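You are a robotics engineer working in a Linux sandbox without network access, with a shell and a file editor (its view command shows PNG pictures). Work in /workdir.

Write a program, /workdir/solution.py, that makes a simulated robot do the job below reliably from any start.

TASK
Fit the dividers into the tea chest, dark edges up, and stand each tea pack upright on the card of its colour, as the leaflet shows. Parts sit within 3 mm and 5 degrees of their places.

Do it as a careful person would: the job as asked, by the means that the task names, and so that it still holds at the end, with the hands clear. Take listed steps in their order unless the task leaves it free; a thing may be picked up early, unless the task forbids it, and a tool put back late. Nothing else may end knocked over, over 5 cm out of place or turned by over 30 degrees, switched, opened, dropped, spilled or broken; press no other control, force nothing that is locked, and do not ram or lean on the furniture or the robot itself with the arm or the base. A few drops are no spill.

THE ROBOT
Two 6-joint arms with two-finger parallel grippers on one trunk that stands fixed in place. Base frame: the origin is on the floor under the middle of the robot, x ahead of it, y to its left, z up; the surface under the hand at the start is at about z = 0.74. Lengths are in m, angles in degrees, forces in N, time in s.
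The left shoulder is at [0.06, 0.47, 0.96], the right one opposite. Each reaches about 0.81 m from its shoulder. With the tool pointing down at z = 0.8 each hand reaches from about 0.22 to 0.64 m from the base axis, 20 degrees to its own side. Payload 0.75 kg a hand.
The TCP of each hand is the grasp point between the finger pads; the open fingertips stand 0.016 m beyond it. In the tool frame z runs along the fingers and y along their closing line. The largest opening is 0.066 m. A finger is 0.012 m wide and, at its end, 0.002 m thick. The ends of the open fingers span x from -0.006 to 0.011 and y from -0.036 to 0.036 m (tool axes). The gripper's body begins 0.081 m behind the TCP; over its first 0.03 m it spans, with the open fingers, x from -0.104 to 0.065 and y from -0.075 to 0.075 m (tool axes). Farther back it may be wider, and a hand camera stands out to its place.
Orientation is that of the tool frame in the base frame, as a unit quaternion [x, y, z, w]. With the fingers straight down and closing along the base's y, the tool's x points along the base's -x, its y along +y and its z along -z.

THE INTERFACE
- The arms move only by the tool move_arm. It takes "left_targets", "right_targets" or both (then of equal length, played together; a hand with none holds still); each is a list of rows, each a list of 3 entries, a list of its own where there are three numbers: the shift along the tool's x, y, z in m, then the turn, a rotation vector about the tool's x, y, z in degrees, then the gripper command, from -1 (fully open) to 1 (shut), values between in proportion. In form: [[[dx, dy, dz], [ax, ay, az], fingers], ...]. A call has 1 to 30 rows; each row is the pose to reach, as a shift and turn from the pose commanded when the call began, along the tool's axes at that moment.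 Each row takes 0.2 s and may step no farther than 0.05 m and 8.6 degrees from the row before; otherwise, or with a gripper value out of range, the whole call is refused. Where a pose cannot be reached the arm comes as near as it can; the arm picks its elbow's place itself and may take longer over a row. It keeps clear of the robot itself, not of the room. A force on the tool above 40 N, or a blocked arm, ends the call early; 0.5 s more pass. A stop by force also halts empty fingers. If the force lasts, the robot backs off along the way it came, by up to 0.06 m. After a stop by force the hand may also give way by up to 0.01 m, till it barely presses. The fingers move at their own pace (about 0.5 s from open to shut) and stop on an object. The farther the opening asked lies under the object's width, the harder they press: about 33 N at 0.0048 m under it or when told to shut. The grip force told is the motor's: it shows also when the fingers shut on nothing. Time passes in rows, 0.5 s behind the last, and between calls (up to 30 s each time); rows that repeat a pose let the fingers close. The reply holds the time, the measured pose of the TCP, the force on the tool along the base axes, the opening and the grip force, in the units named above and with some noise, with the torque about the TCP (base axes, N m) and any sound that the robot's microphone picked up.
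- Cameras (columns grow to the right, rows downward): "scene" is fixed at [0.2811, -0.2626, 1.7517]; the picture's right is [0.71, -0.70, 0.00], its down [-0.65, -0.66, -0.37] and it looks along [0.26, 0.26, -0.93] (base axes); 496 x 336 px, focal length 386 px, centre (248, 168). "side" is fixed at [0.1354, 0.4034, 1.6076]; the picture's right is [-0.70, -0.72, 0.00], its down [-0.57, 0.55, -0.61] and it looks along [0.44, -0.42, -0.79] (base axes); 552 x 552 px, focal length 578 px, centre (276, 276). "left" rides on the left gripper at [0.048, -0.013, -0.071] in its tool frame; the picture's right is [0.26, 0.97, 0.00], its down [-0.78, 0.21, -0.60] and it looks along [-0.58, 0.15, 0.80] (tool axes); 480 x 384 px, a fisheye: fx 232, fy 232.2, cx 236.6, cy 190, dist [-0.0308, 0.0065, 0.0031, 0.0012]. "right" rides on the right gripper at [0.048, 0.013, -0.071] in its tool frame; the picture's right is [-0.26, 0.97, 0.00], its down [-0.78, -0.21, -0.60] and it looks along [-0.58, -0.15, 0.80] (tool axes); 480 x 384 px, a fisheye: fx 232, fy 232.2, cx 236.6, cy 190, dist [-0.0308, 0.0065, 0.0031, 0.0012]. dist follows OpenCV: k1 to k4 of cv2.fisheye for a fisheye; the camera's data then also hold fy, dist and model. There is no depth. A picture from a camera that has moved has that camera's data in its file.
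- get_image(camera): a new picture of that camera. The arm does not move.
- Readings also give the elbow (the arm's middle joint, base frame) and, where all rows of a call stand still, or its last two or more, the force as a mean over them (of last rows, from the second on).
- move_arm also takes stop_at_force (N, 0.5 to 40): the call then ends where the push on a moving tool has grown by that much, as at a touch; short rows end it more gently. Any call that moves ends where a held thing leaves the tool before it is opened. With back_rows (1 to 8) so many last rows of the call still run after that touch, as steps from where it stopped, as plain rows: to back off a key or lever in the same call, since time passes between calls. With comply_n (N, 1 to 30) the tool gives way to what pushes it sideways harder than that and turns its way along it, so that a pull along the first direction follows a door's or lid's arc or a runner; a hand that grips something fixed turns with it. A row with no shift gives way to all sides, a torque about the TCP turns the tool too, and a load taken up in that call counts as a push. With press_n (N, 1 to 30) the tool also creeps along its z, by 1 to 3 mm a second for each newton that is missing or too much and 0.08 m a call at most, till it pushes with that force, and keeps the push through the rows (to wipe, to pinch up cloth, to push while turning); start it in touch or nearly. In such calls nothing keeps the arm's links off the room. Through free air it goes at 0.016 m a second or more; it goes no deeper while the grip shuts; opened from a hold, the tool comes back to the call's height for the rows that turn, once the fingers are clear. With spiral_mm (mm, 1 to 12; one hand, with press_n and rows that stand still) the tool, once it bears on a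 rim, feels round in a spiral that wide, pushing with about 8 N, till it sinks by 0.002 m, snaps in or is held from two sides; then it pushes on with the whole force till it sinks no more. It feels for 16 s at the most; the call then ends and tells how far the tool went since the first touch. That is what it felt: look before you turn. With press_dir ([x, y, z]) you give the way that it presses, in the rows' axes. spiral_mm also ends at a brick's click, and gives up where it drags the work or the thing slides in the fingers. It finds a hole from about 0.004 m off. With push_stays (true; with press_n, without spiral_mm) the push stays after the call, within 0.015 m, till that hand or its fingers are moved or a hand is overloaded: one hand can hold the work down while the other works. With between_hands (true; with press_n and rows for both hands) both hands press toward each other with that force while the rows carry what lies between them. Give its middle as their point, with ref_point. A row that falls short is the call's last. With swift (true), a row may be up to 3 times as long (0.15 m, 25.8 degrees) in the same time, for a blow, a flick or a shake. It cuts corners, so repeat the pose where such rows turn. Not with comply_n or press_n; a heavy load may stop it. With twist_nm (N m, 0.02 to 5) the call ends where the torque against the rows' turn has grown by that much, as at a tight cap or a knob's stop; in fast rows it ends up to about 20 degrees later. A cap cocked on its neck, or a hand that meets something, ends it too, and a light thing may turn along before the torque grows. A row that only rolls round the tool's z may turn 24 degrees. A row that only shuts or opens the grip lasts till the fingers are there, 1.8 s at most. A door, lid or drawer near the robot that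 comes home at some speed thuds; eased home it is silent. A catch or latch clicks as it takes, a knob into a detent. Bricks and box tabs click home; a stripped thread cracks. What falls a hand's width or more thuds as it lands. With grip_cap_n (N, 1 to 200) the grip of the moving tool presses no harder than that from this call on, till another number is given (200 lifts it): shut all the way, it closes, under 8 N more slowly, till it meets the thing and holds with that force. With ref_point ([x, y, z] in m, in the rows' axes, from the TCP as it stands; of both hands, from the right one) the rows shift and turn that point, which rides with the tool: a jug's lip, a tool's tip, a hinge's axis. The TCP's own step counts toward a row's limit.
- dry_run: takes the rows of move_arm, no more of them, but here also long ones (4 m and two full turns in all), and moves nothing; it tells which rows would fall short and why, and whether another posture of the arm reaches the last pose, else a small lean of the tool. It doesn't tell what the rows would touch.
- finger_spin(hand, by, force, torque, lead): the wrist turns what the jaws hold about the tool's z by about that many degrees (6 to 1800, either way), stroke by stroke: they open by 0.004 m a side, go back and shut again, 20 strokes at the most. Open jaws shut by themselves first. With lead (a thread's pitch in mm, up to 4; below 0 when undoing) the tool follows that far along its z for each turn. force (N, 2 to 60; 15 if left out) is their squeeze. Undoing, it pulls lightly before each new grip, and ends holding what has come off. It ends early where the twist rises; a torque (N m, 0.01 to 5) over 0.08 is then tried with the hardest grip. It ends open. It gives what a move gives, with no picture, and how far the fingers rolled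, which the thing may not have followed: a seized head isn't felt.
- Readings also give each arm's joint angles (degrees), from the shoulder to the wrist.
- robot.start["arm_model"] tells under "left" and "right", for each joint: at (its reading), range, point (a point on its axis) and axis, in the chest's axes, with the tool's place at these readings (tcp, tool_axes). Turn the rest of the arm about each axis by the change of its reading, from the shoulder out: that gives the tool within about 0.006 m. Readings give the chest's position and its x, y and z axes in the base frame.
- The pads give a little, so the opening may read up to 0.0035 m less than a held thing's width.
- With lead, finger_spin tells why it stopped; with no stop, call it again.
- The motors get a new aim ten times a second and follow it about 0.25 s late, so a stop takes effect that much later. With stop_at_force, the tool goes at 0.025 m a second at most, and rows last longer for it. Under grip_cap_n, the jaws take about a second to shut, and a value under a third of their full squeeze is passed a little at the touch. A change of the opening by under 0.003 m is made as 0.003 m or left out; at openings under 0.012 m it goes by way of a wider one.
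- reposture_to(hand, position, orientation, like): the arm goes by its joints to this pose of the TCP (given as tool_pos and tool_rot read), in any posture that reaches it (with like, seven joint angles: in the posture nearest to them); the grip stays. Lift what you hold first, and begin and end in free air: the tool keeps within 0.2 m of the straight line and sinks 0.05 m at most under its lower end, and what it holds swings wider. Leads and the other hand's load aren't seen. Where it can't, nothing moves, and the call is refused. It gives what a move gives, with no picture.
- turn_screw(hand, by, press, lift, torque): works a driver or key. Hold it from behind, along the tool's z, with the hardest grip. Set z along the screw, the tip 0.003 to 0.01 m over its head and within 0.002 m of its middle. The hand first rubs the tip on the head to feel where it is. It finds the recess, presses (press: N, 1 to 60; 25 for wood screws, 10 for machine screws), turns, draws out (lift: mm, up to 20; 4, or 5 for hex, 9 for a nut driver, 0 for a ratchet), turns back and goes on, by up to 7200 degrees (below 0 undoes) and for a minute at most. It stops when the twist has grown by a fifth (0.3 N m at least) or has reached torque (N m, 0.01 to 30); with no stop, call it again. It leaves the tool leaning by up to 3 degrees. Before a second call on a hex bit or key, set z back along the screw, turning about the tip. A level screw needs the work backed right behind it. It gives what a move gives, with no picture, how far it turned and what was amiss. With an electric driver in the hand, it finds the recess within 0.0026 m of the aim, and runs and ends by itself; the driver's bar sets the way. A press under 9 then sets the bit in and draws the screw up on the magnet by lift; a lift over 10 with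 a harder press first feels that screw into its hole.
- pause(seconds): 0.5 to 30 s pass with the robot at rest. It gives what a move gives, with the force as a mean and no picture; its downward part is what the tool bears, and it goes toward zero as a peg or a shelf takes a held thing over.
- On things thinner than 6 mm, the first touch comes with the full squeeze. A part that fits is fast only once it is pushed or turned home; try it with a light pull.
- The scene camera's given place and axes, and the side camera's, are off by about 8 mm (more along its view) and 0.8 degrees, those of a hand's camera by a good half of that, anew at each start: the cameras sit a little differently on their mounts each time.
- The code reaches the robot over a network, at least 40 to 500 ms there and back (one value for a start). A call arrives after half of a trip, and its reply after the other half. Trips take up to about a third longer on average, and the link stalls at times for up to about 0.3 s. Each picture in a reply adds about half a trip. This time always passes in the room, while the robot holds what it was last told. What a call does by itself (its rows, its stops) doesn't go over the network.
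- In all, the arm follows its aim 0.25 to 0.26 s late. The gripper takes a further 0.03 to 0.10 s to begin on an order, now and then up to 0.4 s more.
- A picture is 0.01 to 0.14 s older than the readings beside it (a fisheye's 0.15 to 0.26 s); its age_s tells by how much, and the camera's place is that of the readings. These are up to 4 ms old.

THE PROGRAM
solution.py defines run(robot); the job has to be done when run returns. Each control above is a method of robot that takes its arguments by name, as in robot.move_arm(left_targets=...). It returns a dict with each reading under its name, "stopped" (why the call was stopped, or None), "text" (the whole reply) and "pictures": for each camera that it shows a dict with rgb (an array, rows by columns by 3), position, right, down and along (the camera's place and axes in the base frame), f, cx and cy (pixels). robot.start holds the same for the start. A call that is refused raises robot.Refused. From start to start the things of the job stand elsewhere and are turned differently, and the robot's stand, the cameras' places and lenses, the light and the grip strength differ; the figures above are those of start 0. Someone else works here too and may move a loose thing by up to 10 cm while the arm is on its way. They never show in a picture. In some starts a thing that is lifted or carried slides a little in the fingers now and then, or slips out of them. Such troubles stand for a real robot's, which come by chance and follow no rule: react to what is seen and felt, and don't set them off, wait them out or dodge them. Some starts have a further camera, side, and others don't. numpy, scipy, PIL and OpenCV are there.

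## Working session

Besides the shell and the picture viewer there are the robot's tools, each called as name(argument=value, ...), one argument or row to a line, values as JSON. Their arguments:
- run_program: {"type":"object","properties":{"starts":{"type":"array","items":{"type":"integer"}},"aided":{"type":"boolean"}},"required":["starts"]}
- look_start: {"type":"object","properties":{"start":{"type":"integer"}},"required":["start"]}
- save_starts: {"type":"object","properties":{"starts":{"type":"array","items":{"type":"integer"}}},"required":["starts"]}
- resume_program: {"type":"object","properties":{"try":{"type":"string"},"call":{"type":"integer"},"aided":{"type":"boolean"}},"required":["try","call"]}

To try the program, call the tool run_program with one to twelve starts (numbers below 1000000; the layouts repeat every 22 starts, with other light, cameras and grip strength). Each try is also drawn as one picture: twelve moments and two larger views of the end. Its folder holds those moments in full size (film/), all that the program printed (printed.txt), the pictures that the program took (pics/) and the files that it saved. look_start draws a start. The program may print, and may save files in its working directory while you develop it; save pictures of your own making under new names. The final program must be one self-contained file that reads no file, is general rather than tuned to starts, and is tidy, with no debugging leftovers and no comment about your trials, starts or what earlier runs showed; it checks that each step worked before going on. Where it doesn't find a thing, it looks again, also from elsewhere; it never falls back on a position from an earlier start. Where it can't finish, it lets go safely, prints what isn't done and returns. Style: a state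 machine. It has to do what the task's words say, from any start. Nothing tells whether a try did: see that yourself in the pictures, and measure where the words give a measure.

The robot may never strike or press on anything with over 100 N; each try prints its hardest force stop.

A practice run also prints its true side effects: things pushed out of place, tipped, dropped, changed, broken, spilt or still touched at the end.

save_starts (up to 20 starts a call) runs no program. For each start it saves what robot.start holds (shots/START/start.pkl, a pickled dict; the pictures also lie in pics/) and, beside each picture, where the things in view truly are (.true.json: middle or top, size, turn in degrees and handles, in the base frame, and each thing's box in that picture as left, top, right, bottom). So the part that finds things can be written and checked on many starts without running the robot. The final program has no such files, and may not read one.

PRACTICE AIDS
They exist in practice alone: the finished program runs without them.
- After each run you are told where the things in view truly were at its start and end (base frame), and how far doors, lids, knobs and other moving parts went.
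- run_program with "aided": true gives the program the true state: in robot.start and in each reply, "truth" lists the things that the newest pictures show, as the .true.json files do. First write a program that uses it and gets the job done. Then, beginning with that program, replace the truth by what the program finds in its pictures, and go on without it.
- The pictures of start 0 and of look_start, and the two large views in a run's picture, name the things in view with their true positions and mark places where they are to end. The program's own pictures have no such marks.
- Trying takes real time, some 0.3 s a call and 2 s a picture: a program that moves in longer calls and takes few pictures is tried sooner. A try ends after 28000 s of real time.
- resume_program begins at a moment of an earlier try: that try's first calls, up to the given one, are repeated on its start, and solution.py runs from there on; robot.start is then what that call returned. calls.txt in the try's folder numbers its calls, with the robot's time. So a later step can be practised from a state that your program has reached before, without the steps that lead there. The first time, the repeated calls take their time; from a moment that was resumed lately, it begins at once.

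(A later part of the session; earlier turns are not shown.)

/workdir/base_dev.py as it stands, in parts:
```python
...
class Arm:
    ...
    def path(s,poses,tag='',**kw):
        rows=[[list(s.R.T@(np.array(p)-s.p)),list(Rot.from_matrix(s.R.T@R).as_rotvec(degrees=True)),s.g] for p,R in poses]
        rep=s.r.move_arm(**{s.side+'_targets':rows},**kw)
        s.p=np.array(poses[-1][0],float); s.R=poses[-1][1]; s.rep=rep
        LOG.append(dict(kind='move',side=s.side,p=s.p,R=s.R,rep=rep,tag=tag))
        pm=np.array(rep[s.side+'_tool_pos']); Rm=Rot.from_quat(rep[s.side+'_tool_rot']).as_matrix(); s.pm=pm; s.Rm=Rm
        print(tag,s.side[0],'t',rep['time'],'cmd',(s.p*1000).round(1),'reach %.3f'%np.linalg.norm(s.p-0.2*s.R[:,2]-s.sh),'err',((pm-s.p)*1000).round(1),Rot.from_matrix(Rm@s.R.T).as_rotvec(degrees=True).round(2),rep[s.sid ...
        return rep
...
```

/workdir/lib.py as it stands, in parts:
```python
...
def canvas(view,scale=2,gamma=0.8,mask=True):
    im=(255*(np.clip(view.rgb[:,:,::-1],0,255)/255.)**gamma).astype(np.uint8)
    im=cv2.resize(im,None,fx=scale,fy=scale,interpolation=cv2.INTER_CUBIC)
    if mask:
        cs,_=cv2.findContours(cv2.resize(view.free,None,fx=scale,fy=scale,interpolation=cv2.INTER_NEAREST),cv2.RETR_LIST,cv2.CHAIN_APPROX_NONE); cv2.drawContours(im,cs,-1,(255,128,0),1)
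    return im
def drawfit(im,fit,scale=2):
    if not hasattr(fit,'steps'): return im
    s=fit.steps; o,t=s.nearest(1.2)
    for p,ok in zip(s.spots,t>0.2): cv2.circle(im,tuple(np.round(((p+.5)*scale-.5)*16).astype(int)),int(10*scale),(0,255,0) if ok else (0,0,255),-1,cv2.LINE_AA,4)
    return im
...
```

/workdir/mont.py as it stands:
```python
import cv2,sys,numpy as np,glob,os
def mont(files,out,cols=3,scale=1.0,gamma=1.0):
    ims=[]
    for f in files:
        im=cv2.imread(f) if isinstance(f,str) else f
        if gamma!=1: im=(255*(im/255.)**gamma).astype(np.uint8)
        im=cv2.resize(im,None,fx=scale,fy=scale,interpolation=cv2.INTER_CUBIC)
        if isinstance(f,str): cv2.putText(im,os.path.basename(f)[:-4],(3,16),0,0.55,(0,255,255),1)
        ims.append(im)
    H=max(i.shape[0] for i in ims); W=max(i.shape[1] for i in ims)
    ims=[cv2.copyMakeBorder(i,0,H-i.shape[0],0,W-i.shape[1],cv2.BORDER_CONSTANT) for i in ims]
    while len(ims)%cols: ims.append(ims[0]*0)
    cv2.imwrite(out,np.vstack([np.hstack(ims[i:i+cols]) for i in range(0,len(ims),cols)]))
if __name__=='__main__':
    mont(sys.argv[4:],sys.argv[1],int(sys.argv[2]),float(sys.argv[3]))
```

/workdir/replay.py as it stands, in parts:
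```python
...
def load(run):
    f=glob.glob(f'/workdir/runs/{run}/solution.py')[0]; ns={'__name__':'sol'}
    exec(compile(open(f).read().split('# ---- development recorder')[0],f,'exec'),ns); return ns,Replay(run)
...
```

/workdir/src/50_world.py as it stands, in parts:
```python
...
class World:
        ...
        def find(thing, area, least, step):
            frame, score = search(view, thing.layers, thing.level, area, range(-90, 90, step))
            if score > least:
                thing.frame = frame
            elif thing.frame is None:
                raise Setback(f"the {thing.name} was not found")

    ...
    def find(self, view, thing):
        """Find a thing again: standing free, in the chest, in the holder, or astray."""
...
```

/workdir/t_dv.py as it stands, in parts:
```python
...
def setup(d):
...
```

```bash
cd /workdir && cat src/90_job.py; cat devtail.py; cat t_dv.py; cat dv.py
```

```text
# ---------------------------------------------------------------- the job

def clearance(chest, tray):
    """The gap (mm) between the chest and a tray at these poses."""
    border = carry(inverse(tray) @ chest, patch(CHEST_X + 1, CHEST_Y + 1, 0, 2))[:, :2] / MM
    beyond = abs(border) - (TRAY_X - 20, TRAY_Y - 20)
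    return (np.linalg.norm(np.maximum(beyond, 0), axis=1) + np.minimum(beyond.max(1), 0)).min() - 20


class Job:
    """The state machine: each state does one step, checks it, and returns the next state."""

    TRIES = 4
    ROUND_CHEST = (-160, 20, 120, 0, 5), (-150, 180, 150, 55, 0), (-70, 70, 220, 40, 15), (-20, 120, 140, 90, 10)
    ROUND_LOST_PART = (40, 0, 190, 20, -5), (-70, -50, 180, 0, 10), (-10, 100, 180, 70, 5)

    def __init__(self, robot):
        self.robot, self.world = robot, World()
        self.left, self.right = Arm(robot, "left"), Arm(robot, "right")
        self.arm, self.part, self.sequel, self.rim = None, None, None, None
        self.homes, self.failures, self.adjustments = {}, Counter(), Counter()
        self.agenda = [self.survey, self.bring_tray, self.bring_chest, self.fit_long_divider, self.fit_short_dividers,
                       self.return_tray, self.fit_packs, self.inspect, self.fit_packs, self.return_chest, self.finish]

    def run(self):
        state = self.agenda[0]
        while state is not None:
            try:
                state = state()
            except (Setback, self.robot.Refused) as setback:
                print(f"{state.__name__}: {setback}")
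                state = self.after_setback(state)

    def step_done(self):
        self.agenda.pop(0)
        self.part = None
        return self.agenda[0]

    def after_setback(self, state):
        self.failures[state, self.part] += 1
        if state in (self.give_up, self.finish):
            return self.report
        return self.back_off if self.failures[state, self.part] < self.TRIES else self.give_up

    def use(self, arm):
        if self.arm not in (arm, None):
            lift_clear(self.arm, CLEAR + 0.06, 30.0)
            park(self.arm)
        self.arm = arm
        return arm

    def view(self, frame, x, y, z, yaw, lean):
        """Look with the hand in use from this place near the frame; y and yaw count toward that arm's side."""
        arm = self.arm
        arm.opening = FULL_OPENING
        place = offset(x, arm.sign * y, z) @ turn("z", -arm.sign * yaw) @ leaning(lean)
        travel(arm, within_reach(arm, frame @ place))
        return arm.look()

    # ------------------------------------------------------------ getting ready

    def survey(self):
        """Find things roughly; each new attempt looks with another camera."""
        if self.arm is None:
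            park(self.left)
            park(self.right)
        self.use(None)
        cameras = [camera for camera in ("scene", "side", "right") if camera in self.robot.start["pictures"]]
        camera = cameras[self.failures[self.survey, None] % len(cameras)]
        if camera == "right":
            self.use(self.right)
            view = self.view(shift(np.mean(BENCH[:2]), 0, TABLE), -100, 80, 380, 10, 0)
        else:
            view = View(self.robot.get_image(camera=camera)["pictures"][camera])
        self.world.survey(view)
        return self.calibrate

    def calibrate(self):
        """Measure both arms against the chest, read its cards, and look at each tray from above."""
        world, views, sightings, overviews = self.world, [], [], []
        rough = world.chest.frame
        for arm, things in ((self.right, [*world.packs, world.tea_tray]),
                            (self.left, [world.holder, world.divider_tray])):
            travel(self.use(arm), shift(0.33, arm.sign * 0.25, 0.92) @ turn("z", -arm.sign * 60) @ DOWN)
            arm.find_mount()
            for place in self.ROUND_CHEST:
                view = self.view(world.chest.standing(), *place)
                world.locate(view, world.chest, rough=True)
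                sightings.append((arm, arm.angles, inverse(arm.frame) @ world.chest.frame))
                views.append((view, world.chest.frame))
            overviews.append((arm, self.view(things[-1].standing(), -40, 0, 240, 0, 0), arm.angles - arm.bias, things))
        world.read_cards(views)
        world.chest.frame = find_biases((self.left, self.right), sightings)
        for arm, view, angles, things in overviews:
            view.place = arm.linkage.forward(angles + arm.bias)[0] @ arm.mount
            for thing in things:
                thing.frame = shift(*(world.chest.frame - rough)[:2, 3]) @ thing.frame
            for thing in things:
                with suppress(Setback):
                    world.locate(view, thing)
                thing.frame = thing.standing()
        return self.step_done()

    def slide(self, thing, hold, width, goal):
        grasp(self.world, self.arm, thing, hold, width, width + 21, 200, (75, 28))
        drag(self.world, self.arm, thing, goal)
        if gap(thing.standing(), goal)[0] > 0.03:
            raise Setback(f"the {thing.name} did not slide all the way")

    def bring_tray(self):
        """Draw the dividers' tray closer if the long divider is out of reach."""
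        world, holder, long = self.world, self.world.holder, self.world.dividers[0]
        tool = offset(z=70) @ long.frame @ long.hold(5)
        pull = (within_reach(self.left, tool) - tool)[:2, 3]
        world.divider_tray.ride(holder)
        if pull.any():
            self.rim = (world.divider_tray.local @ offset(2 - TRAY_X, 0, TRAY_FLOOR + 1)
                        @ turn("y", -8) @ turn("z", -90) @ leaning(0))
            self.homes.setdefault(holder, holder.standing())
            self.use(self.left)
            self.slide(holder, self.rim, 4.0, shift(*(pull + 0.02 * unit(pull))) @ holder.standing())
        return self.step_done()

    def bring_chest(self):
        """Draw the chest to where both hands reach all of it."""
        world, chest = self.world, self.world.chest

        def merit(frame):
            slack = min(self.left.linkage.slack(frame @ offset(-PITCH / 2, -PITCH, 40) @ leaning(20)),
                        self.right.linkage.slack(frame @ offset(ROW, 1.5 * PITCH, 140) @ leaning(25)))
            return slack + min(0, *(clearance(frame, tray.frame) - 15 for tray in (world.tea_tray, world.divider_tray)))

        self.homes.setdefault(chest, chest.standing())
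        goal = max((shift(WORK_X, y, TABLE) @ turn("z", 3) for y in np.arange(-0.08, 0.08, 0.005)), key=merit)
        arm = self.use(self.left if chest.frame[1, 3] > 0 else self.right)
        wall = (offset((WALL + LINING) / 2 - CHEST_X, arm.sign * 13, CHEST_TOP - 18)
                @ turn("y", -8) @ turn("z", -90 * arm.sign))
        hold = max((wall @ leaning(lean) for lean in (5, 15, 25, 35)),
                   key=lambda hold: ease(arm, chest.frame @ hold, goal @ hold))
        self.slide(chest, hold, WALL + LINING, goal)
        return self.step_done()

    # ------------------------------------------------------------ the parts

    def next_of(self, parts):
        """Go on with the next of these parts; one that lies away from the chest waits till its neighbours are gone."""
        def waits(part):
            return part.lying() and gap(part.frame, self.world.chest.frame)[0] > 0.17

        self.part = min((part for part in parts if not part.checked), key=waits, default=None)
        if self.part is None:
            return self.step_done()
        if self.part.carrier is self.world.chest:
            return self.check_part
        if self.part.lying():
            return self.pick_fallen_divider if self.part in self.world.dividers else self.pick_fallen_pack
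        return self.pick_part

    def fit_long_divider(self):
        return self.next_of(self.world.dividers[:1])

    def fit_short_dividers(self):
        return self.next_of(self.world.dividers[1:])

    def fit_packs(self):
        return self.next_of(self.world.packs)

    def pick_part(self):
        self.sequel = self.fit_part
        pick(self.world, self.use(self.left if self.part in self.world.dividers else self.right), self.part)
        return self.sequel

    def pick_fallen_divider(self):
        self.sequel = self.change_hands
        pick_flat(self.world, self.use(self.left), self.part, self.failures[self.pick_fallen_divider, self.part])
        return self.sequel

    def change_hands(self):
        hand_over(self.world, self.left, self.right, self.part)
        self.arm, self.sequel = self.right, self.fit_part
        return self.sequel

    def pick_fallen_pack(self):
        self.sequel = self.stand_pack_up
        pick_toppled(self.world, self.use(self.right), self.part, self.failures[self.pick_fallen_pack, self.part])
        return self.sequel

    def stand_pack_up(self):
        stand_up(self.world, self.arm, self.part)
        return self.pick_part

    def fit_part(self):
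        fitting = (DividerFitting if self.part in self.world.dividers else PackFitting)(self.world, self.arm, self.part)
        fitting.run()
        fitting.let_go()
        return self.check_part

    def check_part(self):
        part, arm = self.part, self.arm
        arm.opening = FULL_OPENING
        hover(self.world, arm, part, easiest_hold(arm, part, part.frame), 55)
        if part.error() > (part.TOLERANCE if self.adjustments[part] < 3 else 3.0):
            return self.adjust_part
        part.checked = True
        if part in self.world.dividers:
            part.local = part.seat
        return self.agenda[0]

    def adjust_part(self):
        """Take a part that is in the chest by its top, and centre it or push it home."""
        world, arm, part = self.world, self.arm, self.part
        self.adjustments[part] += 1
        self.sequel = self.fit_part
        if self.adjustments[part] > 6:
            raise Setback(f"the {part.name} stays {part.error():.1f} mm off")
        fitting = (DividerFitting if part in world.dividers else PackFitting)(world, arm, part)
        fitting.take_again()
        fitting.finish()
        fitting.let_go()
        return self.check_part

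    def inspect(self):
        """Have the packs checked once more, as one may have been nudged while its neighbour went in."""
        for pack in self.world.packs:
            pack.checked = False
        return self.step_done()

    # ------------------------------------------------------------ setbacks

    def holding(self):
        return self.part is not None and self.part.carrier is self.arm and self.arm.width > self.part.WIDTH - 5

    def back_off(self):
        """Get the hand clear, and pick the job up where it stands."""
        arm, part = self.arm, self.part
        if arm is None:
            return self.agenda[0]
        arm.relax()
        if self.holding():
            lift_clear(arm, TABLE + (part.size[2] + 85) * MM)
            return self.sequel
        if part is not None and part.carrier is arm:
            part.ride(None)
        arm.grip(max(arm.opening, arm.width + 8))
        lift_clear(arm)
        return self.agenda[0] if part is None else self.seek_part

    def seek_part(self):
        """Look for the part from three sides; each new attempt looks from another height and farther around."""
        attempt = self.failures[self.seek_part, self.part]
        spot = shift(*self.part.frame[:2, 3], TABLE + (0.0, -0.05, 0.04, 0.1)[attempt])
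        views = [self.view(spot, *place) for place in self.ROUND_LOST_PART]
        self.world.seek(views, self.part, 0.1 + 0.06 * attempt)
        return self.agenda[0]

    def give_up(self):
        """Put down what is held and go on to tidying up."""
        arm, held, self.part = self.arm, self.holding() and self.part, None
        self.agenda = [step for step in self.agenda[1:] if step in (self.return_tray, self.return_chest, self.finish)]
        if held:
            beside = (self.world.chest.standing() @ offset(15 - CHEST_X, arm.sign * 2 * CHEST_Y)
                      @ turn("z", -90 * arm.sign))
            with suppress(Setback):
                put_down(arm, held, held.origin if ease(arm, held.origin @ inverse(held.local)) > 0 else beside)
        if arm is not None:
            arm.grip(max(arm.opening, arm.width + 8))
            lift_clear(arm)
        return self.agenda[0]

    # ------------------------------------------------------------ tidying up

    def return_tray(self):
        holder = self.world.holder
        if holder in self.homes:
            self.use(self.left)
            self.slide(holder, self.rim, 4.0, self.homes[holder])
            del self.homes[holder]
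        return self.step_done()

    def return_chest(self):
        chest = self.world.chest
        for _ in range(3 if chest in self.homes else 0):
            home = self.homes[chest]
            self.use(self.left if home[1, 3] > -0.01 else self.right)
            self.world.locate(self.view(chest.standing(), -CHEST_X - 20, 0, 140, 0, 15), chest)
            if gap(chest.standing(), home)[0] < 0.025:
                del self.homes[chest]
                break
            push(self.arm, chest, home)
        return self.step_done()

    def finish(self):
        self.use(None)
        return self.report

    def report(self):
        for part in self.world.dividers + self.world.packs:
            if not part.checked:
                print(f"Not done: the {part.name} is not in its place.")
        for thing in self.homes:
            print(f"Not done: the {thing.name} is not back where it stood.")


def run(robot):
    Job(robot).run()


# ---- development recorder
import pickle as _pickle, traceback as _tb
class _Rec:
    def __init__(s,r):
        s.r=r; s.start=r.start; s.Refused=r.Refused; s.log=[('start',{},s.slim(r.start))]
    def slim(s,rep):
        rep=dict(rep); rep['pictures']={k:{**d,'rgb':cv2.imencode('.png',d['rgb'])[1]} for k,d in rep.get('pictures',{}).items()}; return rep
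    def __getattr__(s,name):
        def call(**kw):
            try: rep=getattr(s.r,name)(**kw)
            except s.r.Refused as e:
                s.log.append((name,kw,str(e))); raise
            s.log.append((name,kw,s.slim(rep))); return rep
        return call
_run=run
def run(robot):
    global REC
    REC=_Rec(robot)
    try: _run(REC)
    finally: _pickle.dump(REC.log,open('log.pkl','wb'))
import os; os.environ['OMP_NUM_THREADS']=os.environ['OPENBLAS_NUM_THREADS']='1'
from lib import *
import lib,glob,types
from multiprocessing import Pool
def setup(d):
    w=World(); T=w.things()
    for t,F in zip(T,d['frames']): t.frame=F
    for t,c in zip(T,d['carriers']):
        if c is not None: t.ride(types.SimpleNamespace(frame=d['arm']) if c=='arm' else T[c])
    part=T[d['k']]; part.seat=d['seat']; part.astray=d['astray']
    v=View.__new__(View); v.__dict__=dict(d['view']); v.rgb=v.rgb.astype(np.float32)
    w.fits=[]; real=w.fit
    def fit(view,thing,*a,**k):
        f=real(view,thing,*a,**k)
        if thing is part: w.fits.append(f)
        return f
    w.fit=fit
    if 'chest' in d: w.follow_chest=lambda view:setattr(w.chest,'frame',d['chest'])
    return w,part,v
def one(f):
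    D=pickle.load(open(f,'rb')); R=[]; last=None; local=None
    for n,d in enumerate(D):
        w,part,v=setup(d); tag=f"{d['run'][:3]}-{d['run'][9:]} {d['i']} {part.name[:4]}"
        if d['kind']=='find':
            if part.carrier not in (w.chest,w.holder): last=local=None; continue
            seated=part.carrier is w.chest; before=part.local
            try: w.find(v,part)
            except Setback: part.frame=w.fits[-1].frame
            last,local=part.frame,None
            e=to_vector(inverse((part.seat if seated else before)@part.middle)@part.local@part.middle)
            R.append((('check ' if seated else 'holder ')+('long' if part.length==LONG else 'short'),tag,w.fits[-1].quality,*e[:3]*1e3,*np.degrees(e[3:])))
        else:
            if local is not None: part.local=local
            elif last is not None: part.frame=d['arm']@inverse(D[n-1]['view']['place']@inverse(inverse(d['arm'])@v.place))@last if False else part.frame
            try: w.locate_held(v,part)
            except Setback: pass
            local=part.local; q=min(w.fits,key=lambda f:gap(f.frame,part.frame)[0]).quality
            final=n+1<len(D) and D[n+1]['kind']=='find' and D[n+1]['carriers'][d['k']]==0 and 'chest' in d
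            e=to_vector(inverse(d['chest']@part.seat@part.middle)@part.frame@part.middle) if final else np.zeros(6)
            R.append((('home ' if final else 'held ')+('long' if part.length==LONG else 'short'),tag,q,*e[:3]*1e3,*np.degrees(e[3:])))
    return R
if __name__=='__main__':
    R=sum(Pool(2).map(one,sorted(glob.glob('/tmp/dv/*.pkl')),1),[])
    for k in sorted({r[0] for r in R}):
        S=[r for r in R if r[0]==k]; A=np.array([r[2:] for r in S]); e=np.linalg.norm(A[:,1:4],axis=1)
        print(f'{k:13}',len(A),'q',np.percentile(A[:,0],[0,5,50]),'mean',A[:,1:4].mean(0),'sd',A[:,1:].std(0),'| lowq',S[A[:,0].argmin()][1],'| worst',*[f'{S[j][1]} {e[j]:.1f}' for j in np.argsort(-e)[:2] if e[j]])
"""dv.py RUN: collect the divider looks of a try"""
import sys,pickle,replay,lib
from lib import np
run=sys.argv[1]; ns,rob=replay.load(run); ns['print']=lambda *a:None; out=[]
W=ns['World']
def note(kind,w,view,part):
    if part not in w.dividers: return
    T=w.things(); tr=[t for t in rob.log[rob.i][2].get('truth') or [] if 'divider' in t['name'] and t['name'].endswith('divider')]
    out.append(dict(run=run,i=rob.i,kind=kind,k=T.index(part),frames=[t.frame for t in T],carriers=[T.index(t.carrier) if t.carrier in T else (None if t.carrier is None else 'arm') for t in T],arm=part.carrier.frame if part.carrier else None,seat=part.seat,astray=part.astray,view={**view.__dict__,'rgb':view.rgb.astype(np.float16)},truth=tr))
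def hook(name):
    f=getattr(W,name)
    def g(w,view,part):
        if part in w.packs: raise replay.Done()
        note(name,w,view,part); f(w,view,part)
    setattr(W,name,g)
hook('find'); hook('locate_held')
fc=W.follow_chest
def g(w,view):
    fc(w,view)
    if out and out[-1]['i']==rob.i: out[-1]['chest']=w.chest.frame
W.follow_chest=g
try: ns['run'](rob)
except replay.Done: pass
pickle.dump(out,open(f'/tmp/dv/{run}.pkl','wb'))
```

```bash
cd /workdir && ls /tmp/dv | head -50; cat lib.py; cat show.py; cat runs/036_start70/printed.txt | head -30; grep -n "check_part" runs/036_start70/trace.txt | head
```

```text
027_start34.pkl
027_start43.pkl
027_start46.pkl
027_start47.pkl
027_start48.pkl
027_start49.pkl
027_start50.pkl
027_start51.pkl
027_start52.pkl
027_start53.pkl
027_start54.pkl
027_start55.pkl
034_start57.pkl
034_start65.pkl
035_start109.pkl
035_start43.pkl
035_start62.pkl
035_start68.pkl
035_start69.pkl
035_start70.pkl
035_start71.pkl
035_start72.pkl
035_start73.pkl
035_start74.pkl
035_start75.pkl
035_start87.pkl
036_start70.pkl
036_start76.pkl
036_start77.pkl
036_start78.pkl
036_start79.pkl
036_start80.pkl
036_start81.pkl
036_start82.pkl
036_start83.pkl
036_start84.pkl
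036_start85.pkl
036_start86.pkl
# dev: load the sources into one namespace
import glob as _g, pickle, sys, time, json
for _f in sorted(_g.glob('/workdir/src/[1-8]*.py')): exec(compile(open(_f).read(),_f,'exec'))
from mont import mont
np.set_printoptions(suppress=True,linewidth=200,precision=2)
def fmt(T):
    x=to_vector(T); return f"{(x[:3]*1000).round(1)} {np.degrees(x[3:]).round(2)}"
def canvas(view,scale=2,gamma=0.8,mask=True):
    im=(255*(np.clip(view.rgb[:,:,::-1],0,255)/255.)**gamma).astype(np.uint8)
    im=cv2.resize(im,None,fx=scale,fy=scale,interpolation=cv2.INTER_CUBIC)
    if mask:
        cs,_=cv2.findContours(cv2.resize(view.free,None,fx=scale,fy=scale,interpolation=cv2.INTER_NEAREST),cv2.RETR_LIST,cv2.CHAIN_APPROX_NONE); cv2.drawContours(im,cs,-1,(255,128,0),1)
    return im
def drawfit(im,fit,scale=2):
    if not hasattr(fit,'steps'): return im
    s=fit.steps; o,t=s.nearest(1.2)
    for p,ok in zip(s.spots,t>0.2): cv2.circle(im,tuple(np.round(((p+.5)*scale-.5)*16).astype(int)),int(10*scale),(0,255,0) if ok else (0,0,255),-1,cv2.LINE_AA,4)
    return im
def drawbox(im,view,T,size,scale=2,col=(0,255,0)):
    x,y,z=np.array(size)*(.5,.5,1)*MM; c=np.array([(-x,-y,z),(x,-y,z),(x,y,z),(-x,y,z),(-x,-y,z)])
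    P=np.vstack([np.linspace(a,b,10) for a,b in zip(c,c[1:])])
    cv2.polylines(im,[np.round(((view.pixels(P,T)+.5)*scale-.5)*16).astype(np.int32)],False,col,1,cv2.LINE_AA,4); return im
def tpose(t,z): return shift(*t['centre'][:2],z)@turn('z',t['yaw']+90)
def loadlog(run):
    L=pickle.load(open(_g.glob(f'/workdir/runs/{run}/log.pkl')[0],'rb'))
    for n,kw,rep in L:
        if isinstance(rep,dict):
            for d in rep['pictures'].values(): d['rgb']=cv2.imdecode(d['rgb'],1)
    return L
"""show.py RUN cols scale i j k...: montage of annotated (or raw) pictures"""
import sys,os,cv2,pickle
from mont import mont
run=sys.argv[1]; L=None; ims=[]
for a in sys.argv[4:]:
    raw=a.endswith('r'); i=int(a.rstrip('r')); f=f'/tmp/tr/{run}/{i:04d}.jpg'
    if os.path.exists(f) and not raw: ims.append(cv2.imread(f)); continue
    L=L or pickle.load(open(f'/workdir/runs/{run}/log.pkl','rb'))
    im=cv2.resize(cv2.imdecode(list(L[i][2]['pictures'].values())[0]['rgb'],1)[:,:,::-1],None,fx=2,fy=2,interpolation=cv2.INTER_CUBIC); cv2.putText(im,str(i),(5,25),0,0.8,(0,255,255),2); ims.append(im)
mont(ims,'/workdir/v/m.png',int(sys.argv[2]),float(sys.argv[3]))
check_part: the long divider is not where it was
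seek_part: the long divider was not found
seek_part: the long divider was not found
pick_fallen_divider: the long divider is not where it was
seek_part: the long divider was not found
pick_fallen_divider: the long divider is not where it was
pick_fallen_divider: the long divider is not where it was
seek_part: the long divider was not found
Not done: the long divider is not in its place.
Not done: the middle divider is not in its place.
Not done: the right divider is not in its place.
Not done: the left divider is not in its place.
Not done: the black pack is not in its place.
Not done: the blue pack is not in its place.
Not done: the green pack is not in its place.
Not done: the yellow pack is not in its place.
Not done: the red pack is not in its place.
Not done: the orange pack is not in its place.
Not done: the purple pack is not in its place.
Not done: the white pack is not in its place.
192:  87 STATE check_part long divider t=151
230: 101 STATE check_part long divider t=167
235: 103 PRINT check_part: the long divider is not where it was
```

```bash
cd /workdir && sed -n 150,260p runs/036_start70/trace.txt | cut -c1-220; cat > /tmp/a.py <<'E'
import sys; sys.path.insert(0,'/workdir')
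from t_dv import *
ims=[]
for run in ('036_start70','036_start80','036_start76'):
    D=pickle.load(open(f'/tmp/dv/{run}.pkl','rb'))
    for d in D:
        if d['kind']=='find' and d['carriers'][d['k']]==0 and d['k']==4:
            w,part,v=setup(d)
            try: w.find(v,part)
            except Setback: pass
            f=w.fits[-1]
            print(run,d['i'],f.quality,f.count,f.found)
            ims.append(canvas(v,2)); ims.append(drawfit(canvas(v,2),f)); break
mont(ims,'/workdir/v/m.png',2,0.8)
E
python3 /tmp/a.py
```

```text
  78       fit long divider q=0.48 n=118 d= [0.1 0.5 5.9] [ 0.39 -0.05  0.41]
  78       fit long divider q=0.48 n=118 d= [ 0.2  0.5 11.9] [ 0.38 -0.11  0.4 ]
  78       fit long divider q=0.47 n=119 d= [-4.7  0.4 -0.1] [ 0.37 -0.21  0.37]
  78       fit long divider q=0.49 n=119 d= [-4.7  0.4  5.9] [ 0.36 -0.26  0.35]
  78       fit long divider q=0.42 n=117 d= [ 2.8  0.3 12.9] [ 0.46 -0.54  0.28]
  78       fit chest q=0.91 n=331 d= [-0.7 -0.4  0.2] [-0.11 -0.03 -0.04]
  78       fit chest q=0.91 n=331 d= [-0.7 -0.4  0.2] [-0.14 -0.06 -0.03]
  78    SEEN [-1.3 -0.6 35.8 -1.3 -0.1 37.4] [-1.3 -0.3 36.6] [ 0.   -0.49  0.14]
  79    FEEL l [328.   2. 802.] err [0.3 0.4 0.8] [-0.4 -0.1 -0.1] w=7.0 F=[-0.6, 0.4, 0.1]  at [-0.1  0.6 14.3 -0.1  0.2 15.6]
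  79   > finish
  80    FEEL l [328.   2. 784.] err [ 0.7 -0.4  5.8] [-0.3 -0.2 -0.2] w=7.0 F=[-2.3, 4.8, 6.3]  at [0.6 1.1 1.4 0.6 0.4 2.5]
  81       fit long divider q=0.51 n=114 d= [-0.1  0.1 -0. ] [ 0.29 -0.16  0.26]
  81       fit long divider q=0.36 n=134 d= [-5.5  0.2 -1. ] [0.25 0.3  0.37]
  81       fit long divider q=0.45 n=97 d= [ 4.6 -0.   6. ] [0.15 0.04 0.29]
  81       fit long divider q=0.45 n=97 d= [ 4.7 -0.  11.9] [ 0.15 -0.01  0.27]
  81       fit long divider q=0.51 n=114 d= [-0.1  0.1 -0. ] [ 0.33 -0.15  0.24]
  81       fit long divider q=0.45 n=97 d= [-0.  -0.   5.9] [ 0.14 -0.21  0.24]
  81       fit long divider q=0.44 n=97 d= [ 0.1 -0.  11.9] [ 0.15 -0.25  0.21]
  81       fit long divider q=0.51 n=114 d= [-4.7  0.1 -0.1] [ 0.28 -0.4   0.2 ]
  81       fit long divider q=0.45 n=98 d= [-4.6 -0.   5.8] [ 0.14 -0.46  0.17]
  81       fit long divider q=0.38 n=103 d= [-1.9  0.4  9. ] [-0.08  2.03  0.68]
  81       fit chest q=0.82 n=214 d= [ 0.6 -1.2  0. ] [ 0.03 -0.1  -0.18]
  81       fit chest q=0.82 n=214 d= [ 0.5 -1.2 -0. ] [ 0.04 -0.16 -0.17]
  81    SEEN [-0.4  0.6  1.1 -0.4  0.   2.9] [-0.4  0.3  2. ] [ 0.14 -0.54 -0.16]
  82    FEEL l [329.   0. 780.] err [-0.3  0.5  8.3] [-0.3 -0.   0.1] w=7.0 F=[-2.6, 2.8, 6.8]  at [-0.3 -0.3 -0.1 -0.3  0.1  1. ]
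  83    FEEL l [329.   0. 784.] err [-0.2  0.5  4.3] [-0.3 -0.   0.1] w=7.0 F=[-3.1, 8.3, 8.7]  at [-0.3 -0.3 -0.1 -0.3  0.1  1. ]
  84       fit long divider q=0.52 n=114 d= [-0.1  0.1 -0.1] [0.21 0.38 0.16]
  84       fit long divider q=0.52 n=116 d= [4.1 0.2 0.1] [0.29 0.91 0.35]
  84       fit long divider q=0.46 n=99 d= [4.2 0.  6.1] [0.11 0.89 0.33]
  84       fit long divider q=0.45 n=99 d= [ 4.2  0.  12. ] [0.12 0.84 0.31]
  84       fit long divider q=0.54 n=116 d= [-0.6  0.2  0. ] [0.26 0.72 0.34]
  84       fit long divider q=0.45 n=99 d= [-0.5  0.   6. ] [0.12 0.7  0.28]
  84       fit long divider q=0.46 n=99 d= [-0.5  0.1 12. ] [0.1  0.64 0.31]
  84       fit long divider q=0.54 n=116 d= [-5.3  0.2 -0.1] [0.22 0.51 0.27]
  84       fit long divider q=0.46 n=99 d= [-5.2  0.1  5.9] [0.11 0.46 0.23]
  84       fit long divider q=0.36 n=102 d= [-2.7  0.3  9.2] [-0.07  2.55  0.55]
  84       fit chest q=0.82 n=206 d= [-0.1  0.1  0.1] [ 0.02 -0.05  0.04]
  84       fit chest q=0.83 n=206 d= [-0.1  0.1  0.1] [ 0.03 -0.08  0.06]
  84    SEEN [-0.2  0.6  0.7 -0.2  0.2  0.4] [-0.2  0.4  0.5] [ 0.06  0.1  -0.14]
  85    FEEL l [329.   1. 789.] err [-0.4  0.2 -0.3] [ 0.1  0.2 -0.1] w=7.0 F=[-0.5, 0.2, 2.9]  at [-0.4  0.2  0.5 -0.4 -0.5 -0.1]
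  86    grip (18.0,) w=17.9
  87    move l [329.   0. 848.] err [-0.9  0.8 -0.9] [-0.1  0.1 -0. ] w=17.9 F=[-0.1, -0.4, -1.0]
  87 STATE check_part long divider t=151
  88    move l [329.   1. 852.] err [ 0.7 -1.4  1.6] [-0.5 -0.2  0.1] w=65.5 F=[0.4, 0.0, 1.5]
  89       fit chest q=0.92 n=577 d= [ 0.6 -0.7 -0.7] [-0.13  0.07 -0.11]
  89       fit chest q=0.93 n=577 d= [ 0.6 -0.7 -0.7] [-0.15  0.11 -0.12]
  89       fit long divider q=0.56 n=277 d= [0.  0.6 2.6] [-0.4  -0.58  0.16]
  89    CHECK long divider 2.7 [0.  0.6 2.6] [-0.4  -0.58  0.16]
  89 STATE adjust_part long divider t=153
  90    move l [330.   1. 853.] err [-2.8 -2.2  0.2] [0.2 0.1 0.1] w=20.7 F=[-0.4, 0.9, -0.1]
  91       fit chest q=0.91 n=444 d= [ 0.  -0.1  0.2] [-0.    0.05 -0.  ]
  91       fit chest q=0.91 n=444 d= [ 0.  -0.1  0.2] [-0.01  0.11 -0.01]
  91       fit long divider q=0.54 n=277 d= [ 0.1 -0.   0.1] [ 0.13 -0.15  0.  ]
  92    move l [330.   1. 821.] err [-0.8 -0.6 -0.6] [-0.2  0.  -0.2] w=20.7 F=[-0.1, -0.1, -0.5]
  93       fit chest q=0.90 n=371 d= [-0.3  0.4  0.2] [ 0.03 -0.02 -0.  ]
  93       fit chest q=0.90 n=371 d= [-0.3  0.4  0.2] [ 0.03 -0.04  0.  ]
  93       fit long divider q=0.65 n=275 d= [ 0.6  0.  -1.4] [ 0.14 -0.28 -0.06]
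  94    move l [330.   1. 797.] err [ 0.  -0.2  0.5] [-0.3  0.1  0.1] w=20.7 F=[-0.2, -1.3, 0.3]
  95       fit chest q=0.81 n=273 d= [-0.2  0.4  0.2] [ 0.04 -0.07  0.08]
  95       fit chest q=0.81 n=274 d= [-0.2  0.4  0.2] [ 0.04 -0.13  0.11]
  95       fit long divider q=0.60 n=270 d= [ 0.5 -0.1 -0.6] [-0.04 -0.08 -0.17]
  96    grip (0.0, 200) w=7.0
  96   > finish
  97    FEEL l [329.   1. 793.] err [ 0.7 -0.6  4.2] [-0.4 -0.1  0.1] w=7.0 F=[-3.3, 6.1, 6.3]  at [ 0.9  0.7 -0.3  0.9  1.   1. ]
  98       fit long divider q=0.52 n=124 d= [-0.5  0.2 -0.2] [ 0.04  0.36 -0.12]
  98       fit long divider q=0.51 n=123 d= [3.5 0.2 0. ] [0.12 1.1  0.02]
  98       fit long divider q=0.45 n=109 d= [3.6 0.1 6. ] [-0.04  1.07  0.01]
  98       fit long divider q=0.39 n=111 d= [2.  0.2 8.9] [-0.05  3.57  0.1 ]
  98       fit long divider q=0.52 n=123 d= [-1.2  0.2 -0.1] [ 0.11  0.87 -0.04]
  98       fit long divider q=0.45 n=108 d= [-1.1  0.1  5.8] [-0.03  0.84 -0.04]
  98       fit long divider q=0.46 n=108 d= [-0.9  0.1 11.7] [-0.03  0.73 -0.08]
  98       fit long divider q=0.53 n=125 d= [-5.8  0.2 -0.2] [ 0.08  0.62 -0.07]
  98       fit long divider q=0.47 n=109 d= [-5.7  0.1  5.7] [-0.04  0.54 -0.08]
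  98       fit long divider q=0.48 n=109 d= [-5.4  0.1 11.6] [-0.04  0.39 -0.11]
  98       fit chest q=0.83 n=241 d= [ 0.4 -0.1 -0.1] [ 0.06 -0.03 -0.04]
  98       fit chest q=0.84 n=241 d= [ 0.4 -0.1 -0.1] [ 0.08 -0.04 -0.03]
  98    SEEN [0.2 0.2 0.1 0.2 0.9 0.3] [0.2 0.6 0.2] [-0.03 -0.08  0.21]
  99    FEEL l [330.   1. 797.] err [-0.3 -0.1 -0. ] [0.  0.1 0. ] w=7.0 F=[-0.3, -0.1, 3.3]  at [ 0.3 -0.2  0.1  0.3  0.6  0.3]
 100    grip (18.0,) w=17.9
 101    move l [330.   0. 857.] err [-0.7  0.4 -2.1] [ 0.   0.1 -0.3] w=17.9 F=[0.2, 0.7, -1.8]
 101 STATE check_part long divider t=167
 102    move l [329.   1. 852.] err [ 0.7 -0.4  1.2] [-0.2 -0.   0.1] w=65.8 F=[0.6, -0.5, -0.5]
 103       fit chest q=0.92 n=582 d= [ 0.2 -0.9 -0.6] [-0.12  0.07 -0.12]
 103       fit chest q=0.92 n=582 d= [ 0.2 -0.9 -0.6] [-0.13  0.12 -0.13]
 103       fit long divider q=0.49 n=221 d= [0.1 0.2 2.4] [-0.68 -0.62  0.39]
 103 PRINT check_part: the long divider is not where it was
 103 STATE back_off long divider t=169
 104    FEEL l [330.   0. 852.] err [ 0.5 -0.4  0.3] [-0.3  0.  -0. ] w=65.8 F=[1.2, -0.6, 0.1]
 105    grip (73.8,) w=65.8
 106    move l [331.  -0. 870.] err [ 0.5 -0.6 -1.5] [ 0.2 -0.  -0.1] w=65.8 F=[-0.1, 0.9, -1.1]
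 106 STATE seek_part long divider t=172
 107    move l [354.  10. 946.] err [ 0.4 -1.3  3.5] [-0.2 -0.1 -0.2] w=65.8 F=[-3.2, 3.5, -1.2]
 109    move l [259. -64. 936.] err [-3.6  0.1  2.9] [-0.   0.1 -0.4] w=65.8 F=[-1.2, 4.0, -1.0]
 111    move l [321.  76. 936.] err [-0.3 -1.5  1.7] [-0.3 -0.2  0.2] w=65.8 F=[0.0, -1.4, 0.4]
 112 PRINT seek_part: the long divider was not found
 112 STATE back_off long divider t=182
 113    FEEL l [322.  75. 938.] err [-0.8  0.6 -0.1] [0.  0.2 0. ] w=65.8 F=[0.2, 0.6, -1.3]
 114    grip (73.8,) w=65.8
 115    move l [321.  75. 938.] err [0. 0. 0.] [0. 0. 0.] w=65.8 F=[1.2, -1.2, -0.2]
 115 STATE seek_part long divider t=199
 116    move l [358.   4. 896.] err [-2.   0.4  5.8] [-0.2 -0.3 -0.2] w=65.8 F=[-3.4, 4.8, -0.5]
 118    move l [261. -72. 886.] err [-2.2 -1.1  3.8] [-0.3  0.2 -0.2] w=65.8 F=[-2.4, 5.3, -0.2]
 120    move l [321.  76. 886.] err [ 2.8 -0.8  3. ] [-0.3 -0.5  0.2] w=65.8 F=[1.4, -0.7, -0.5]
 121 PRINT seek_part: the long divider was not found
 121 STATE back_off long divider t=208
 122    FEEL l [325.  76. 889.] err [-0.8  0.2 -0.1] [ 0.   0.2 -0. ] w=65.8 F=[-1.1, 0.5, -0.8]
 123    grip (73.8,) w=65.8
 124    move l [324.  76. 889.] err [ 0.2 -0.2  0. ] [-0.1 -0.1  0. ] w=65.8 F=[1.2, 0.8, 0.7]
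 124 STATE seek_part long divider t=228
 125    move l [345.  24. 986.] err [-1.3 -0.4  2.4] [-0.1 -0.2 -0.2] w=65.8 F=[-2.0, 3.0, -1.1]
 127    move l [253. -49. 976.] err [-2.8 -0.4  5.2] [-0.4  0.2 -0.5] w=65.8 F=[-1.3, 5.5, -1.5]
036_start70 89 0.557773099593552 277 157
036_start80 82 0.4846138673118551 295 145
036_start76 90 0.6143455518958192 224 141
```

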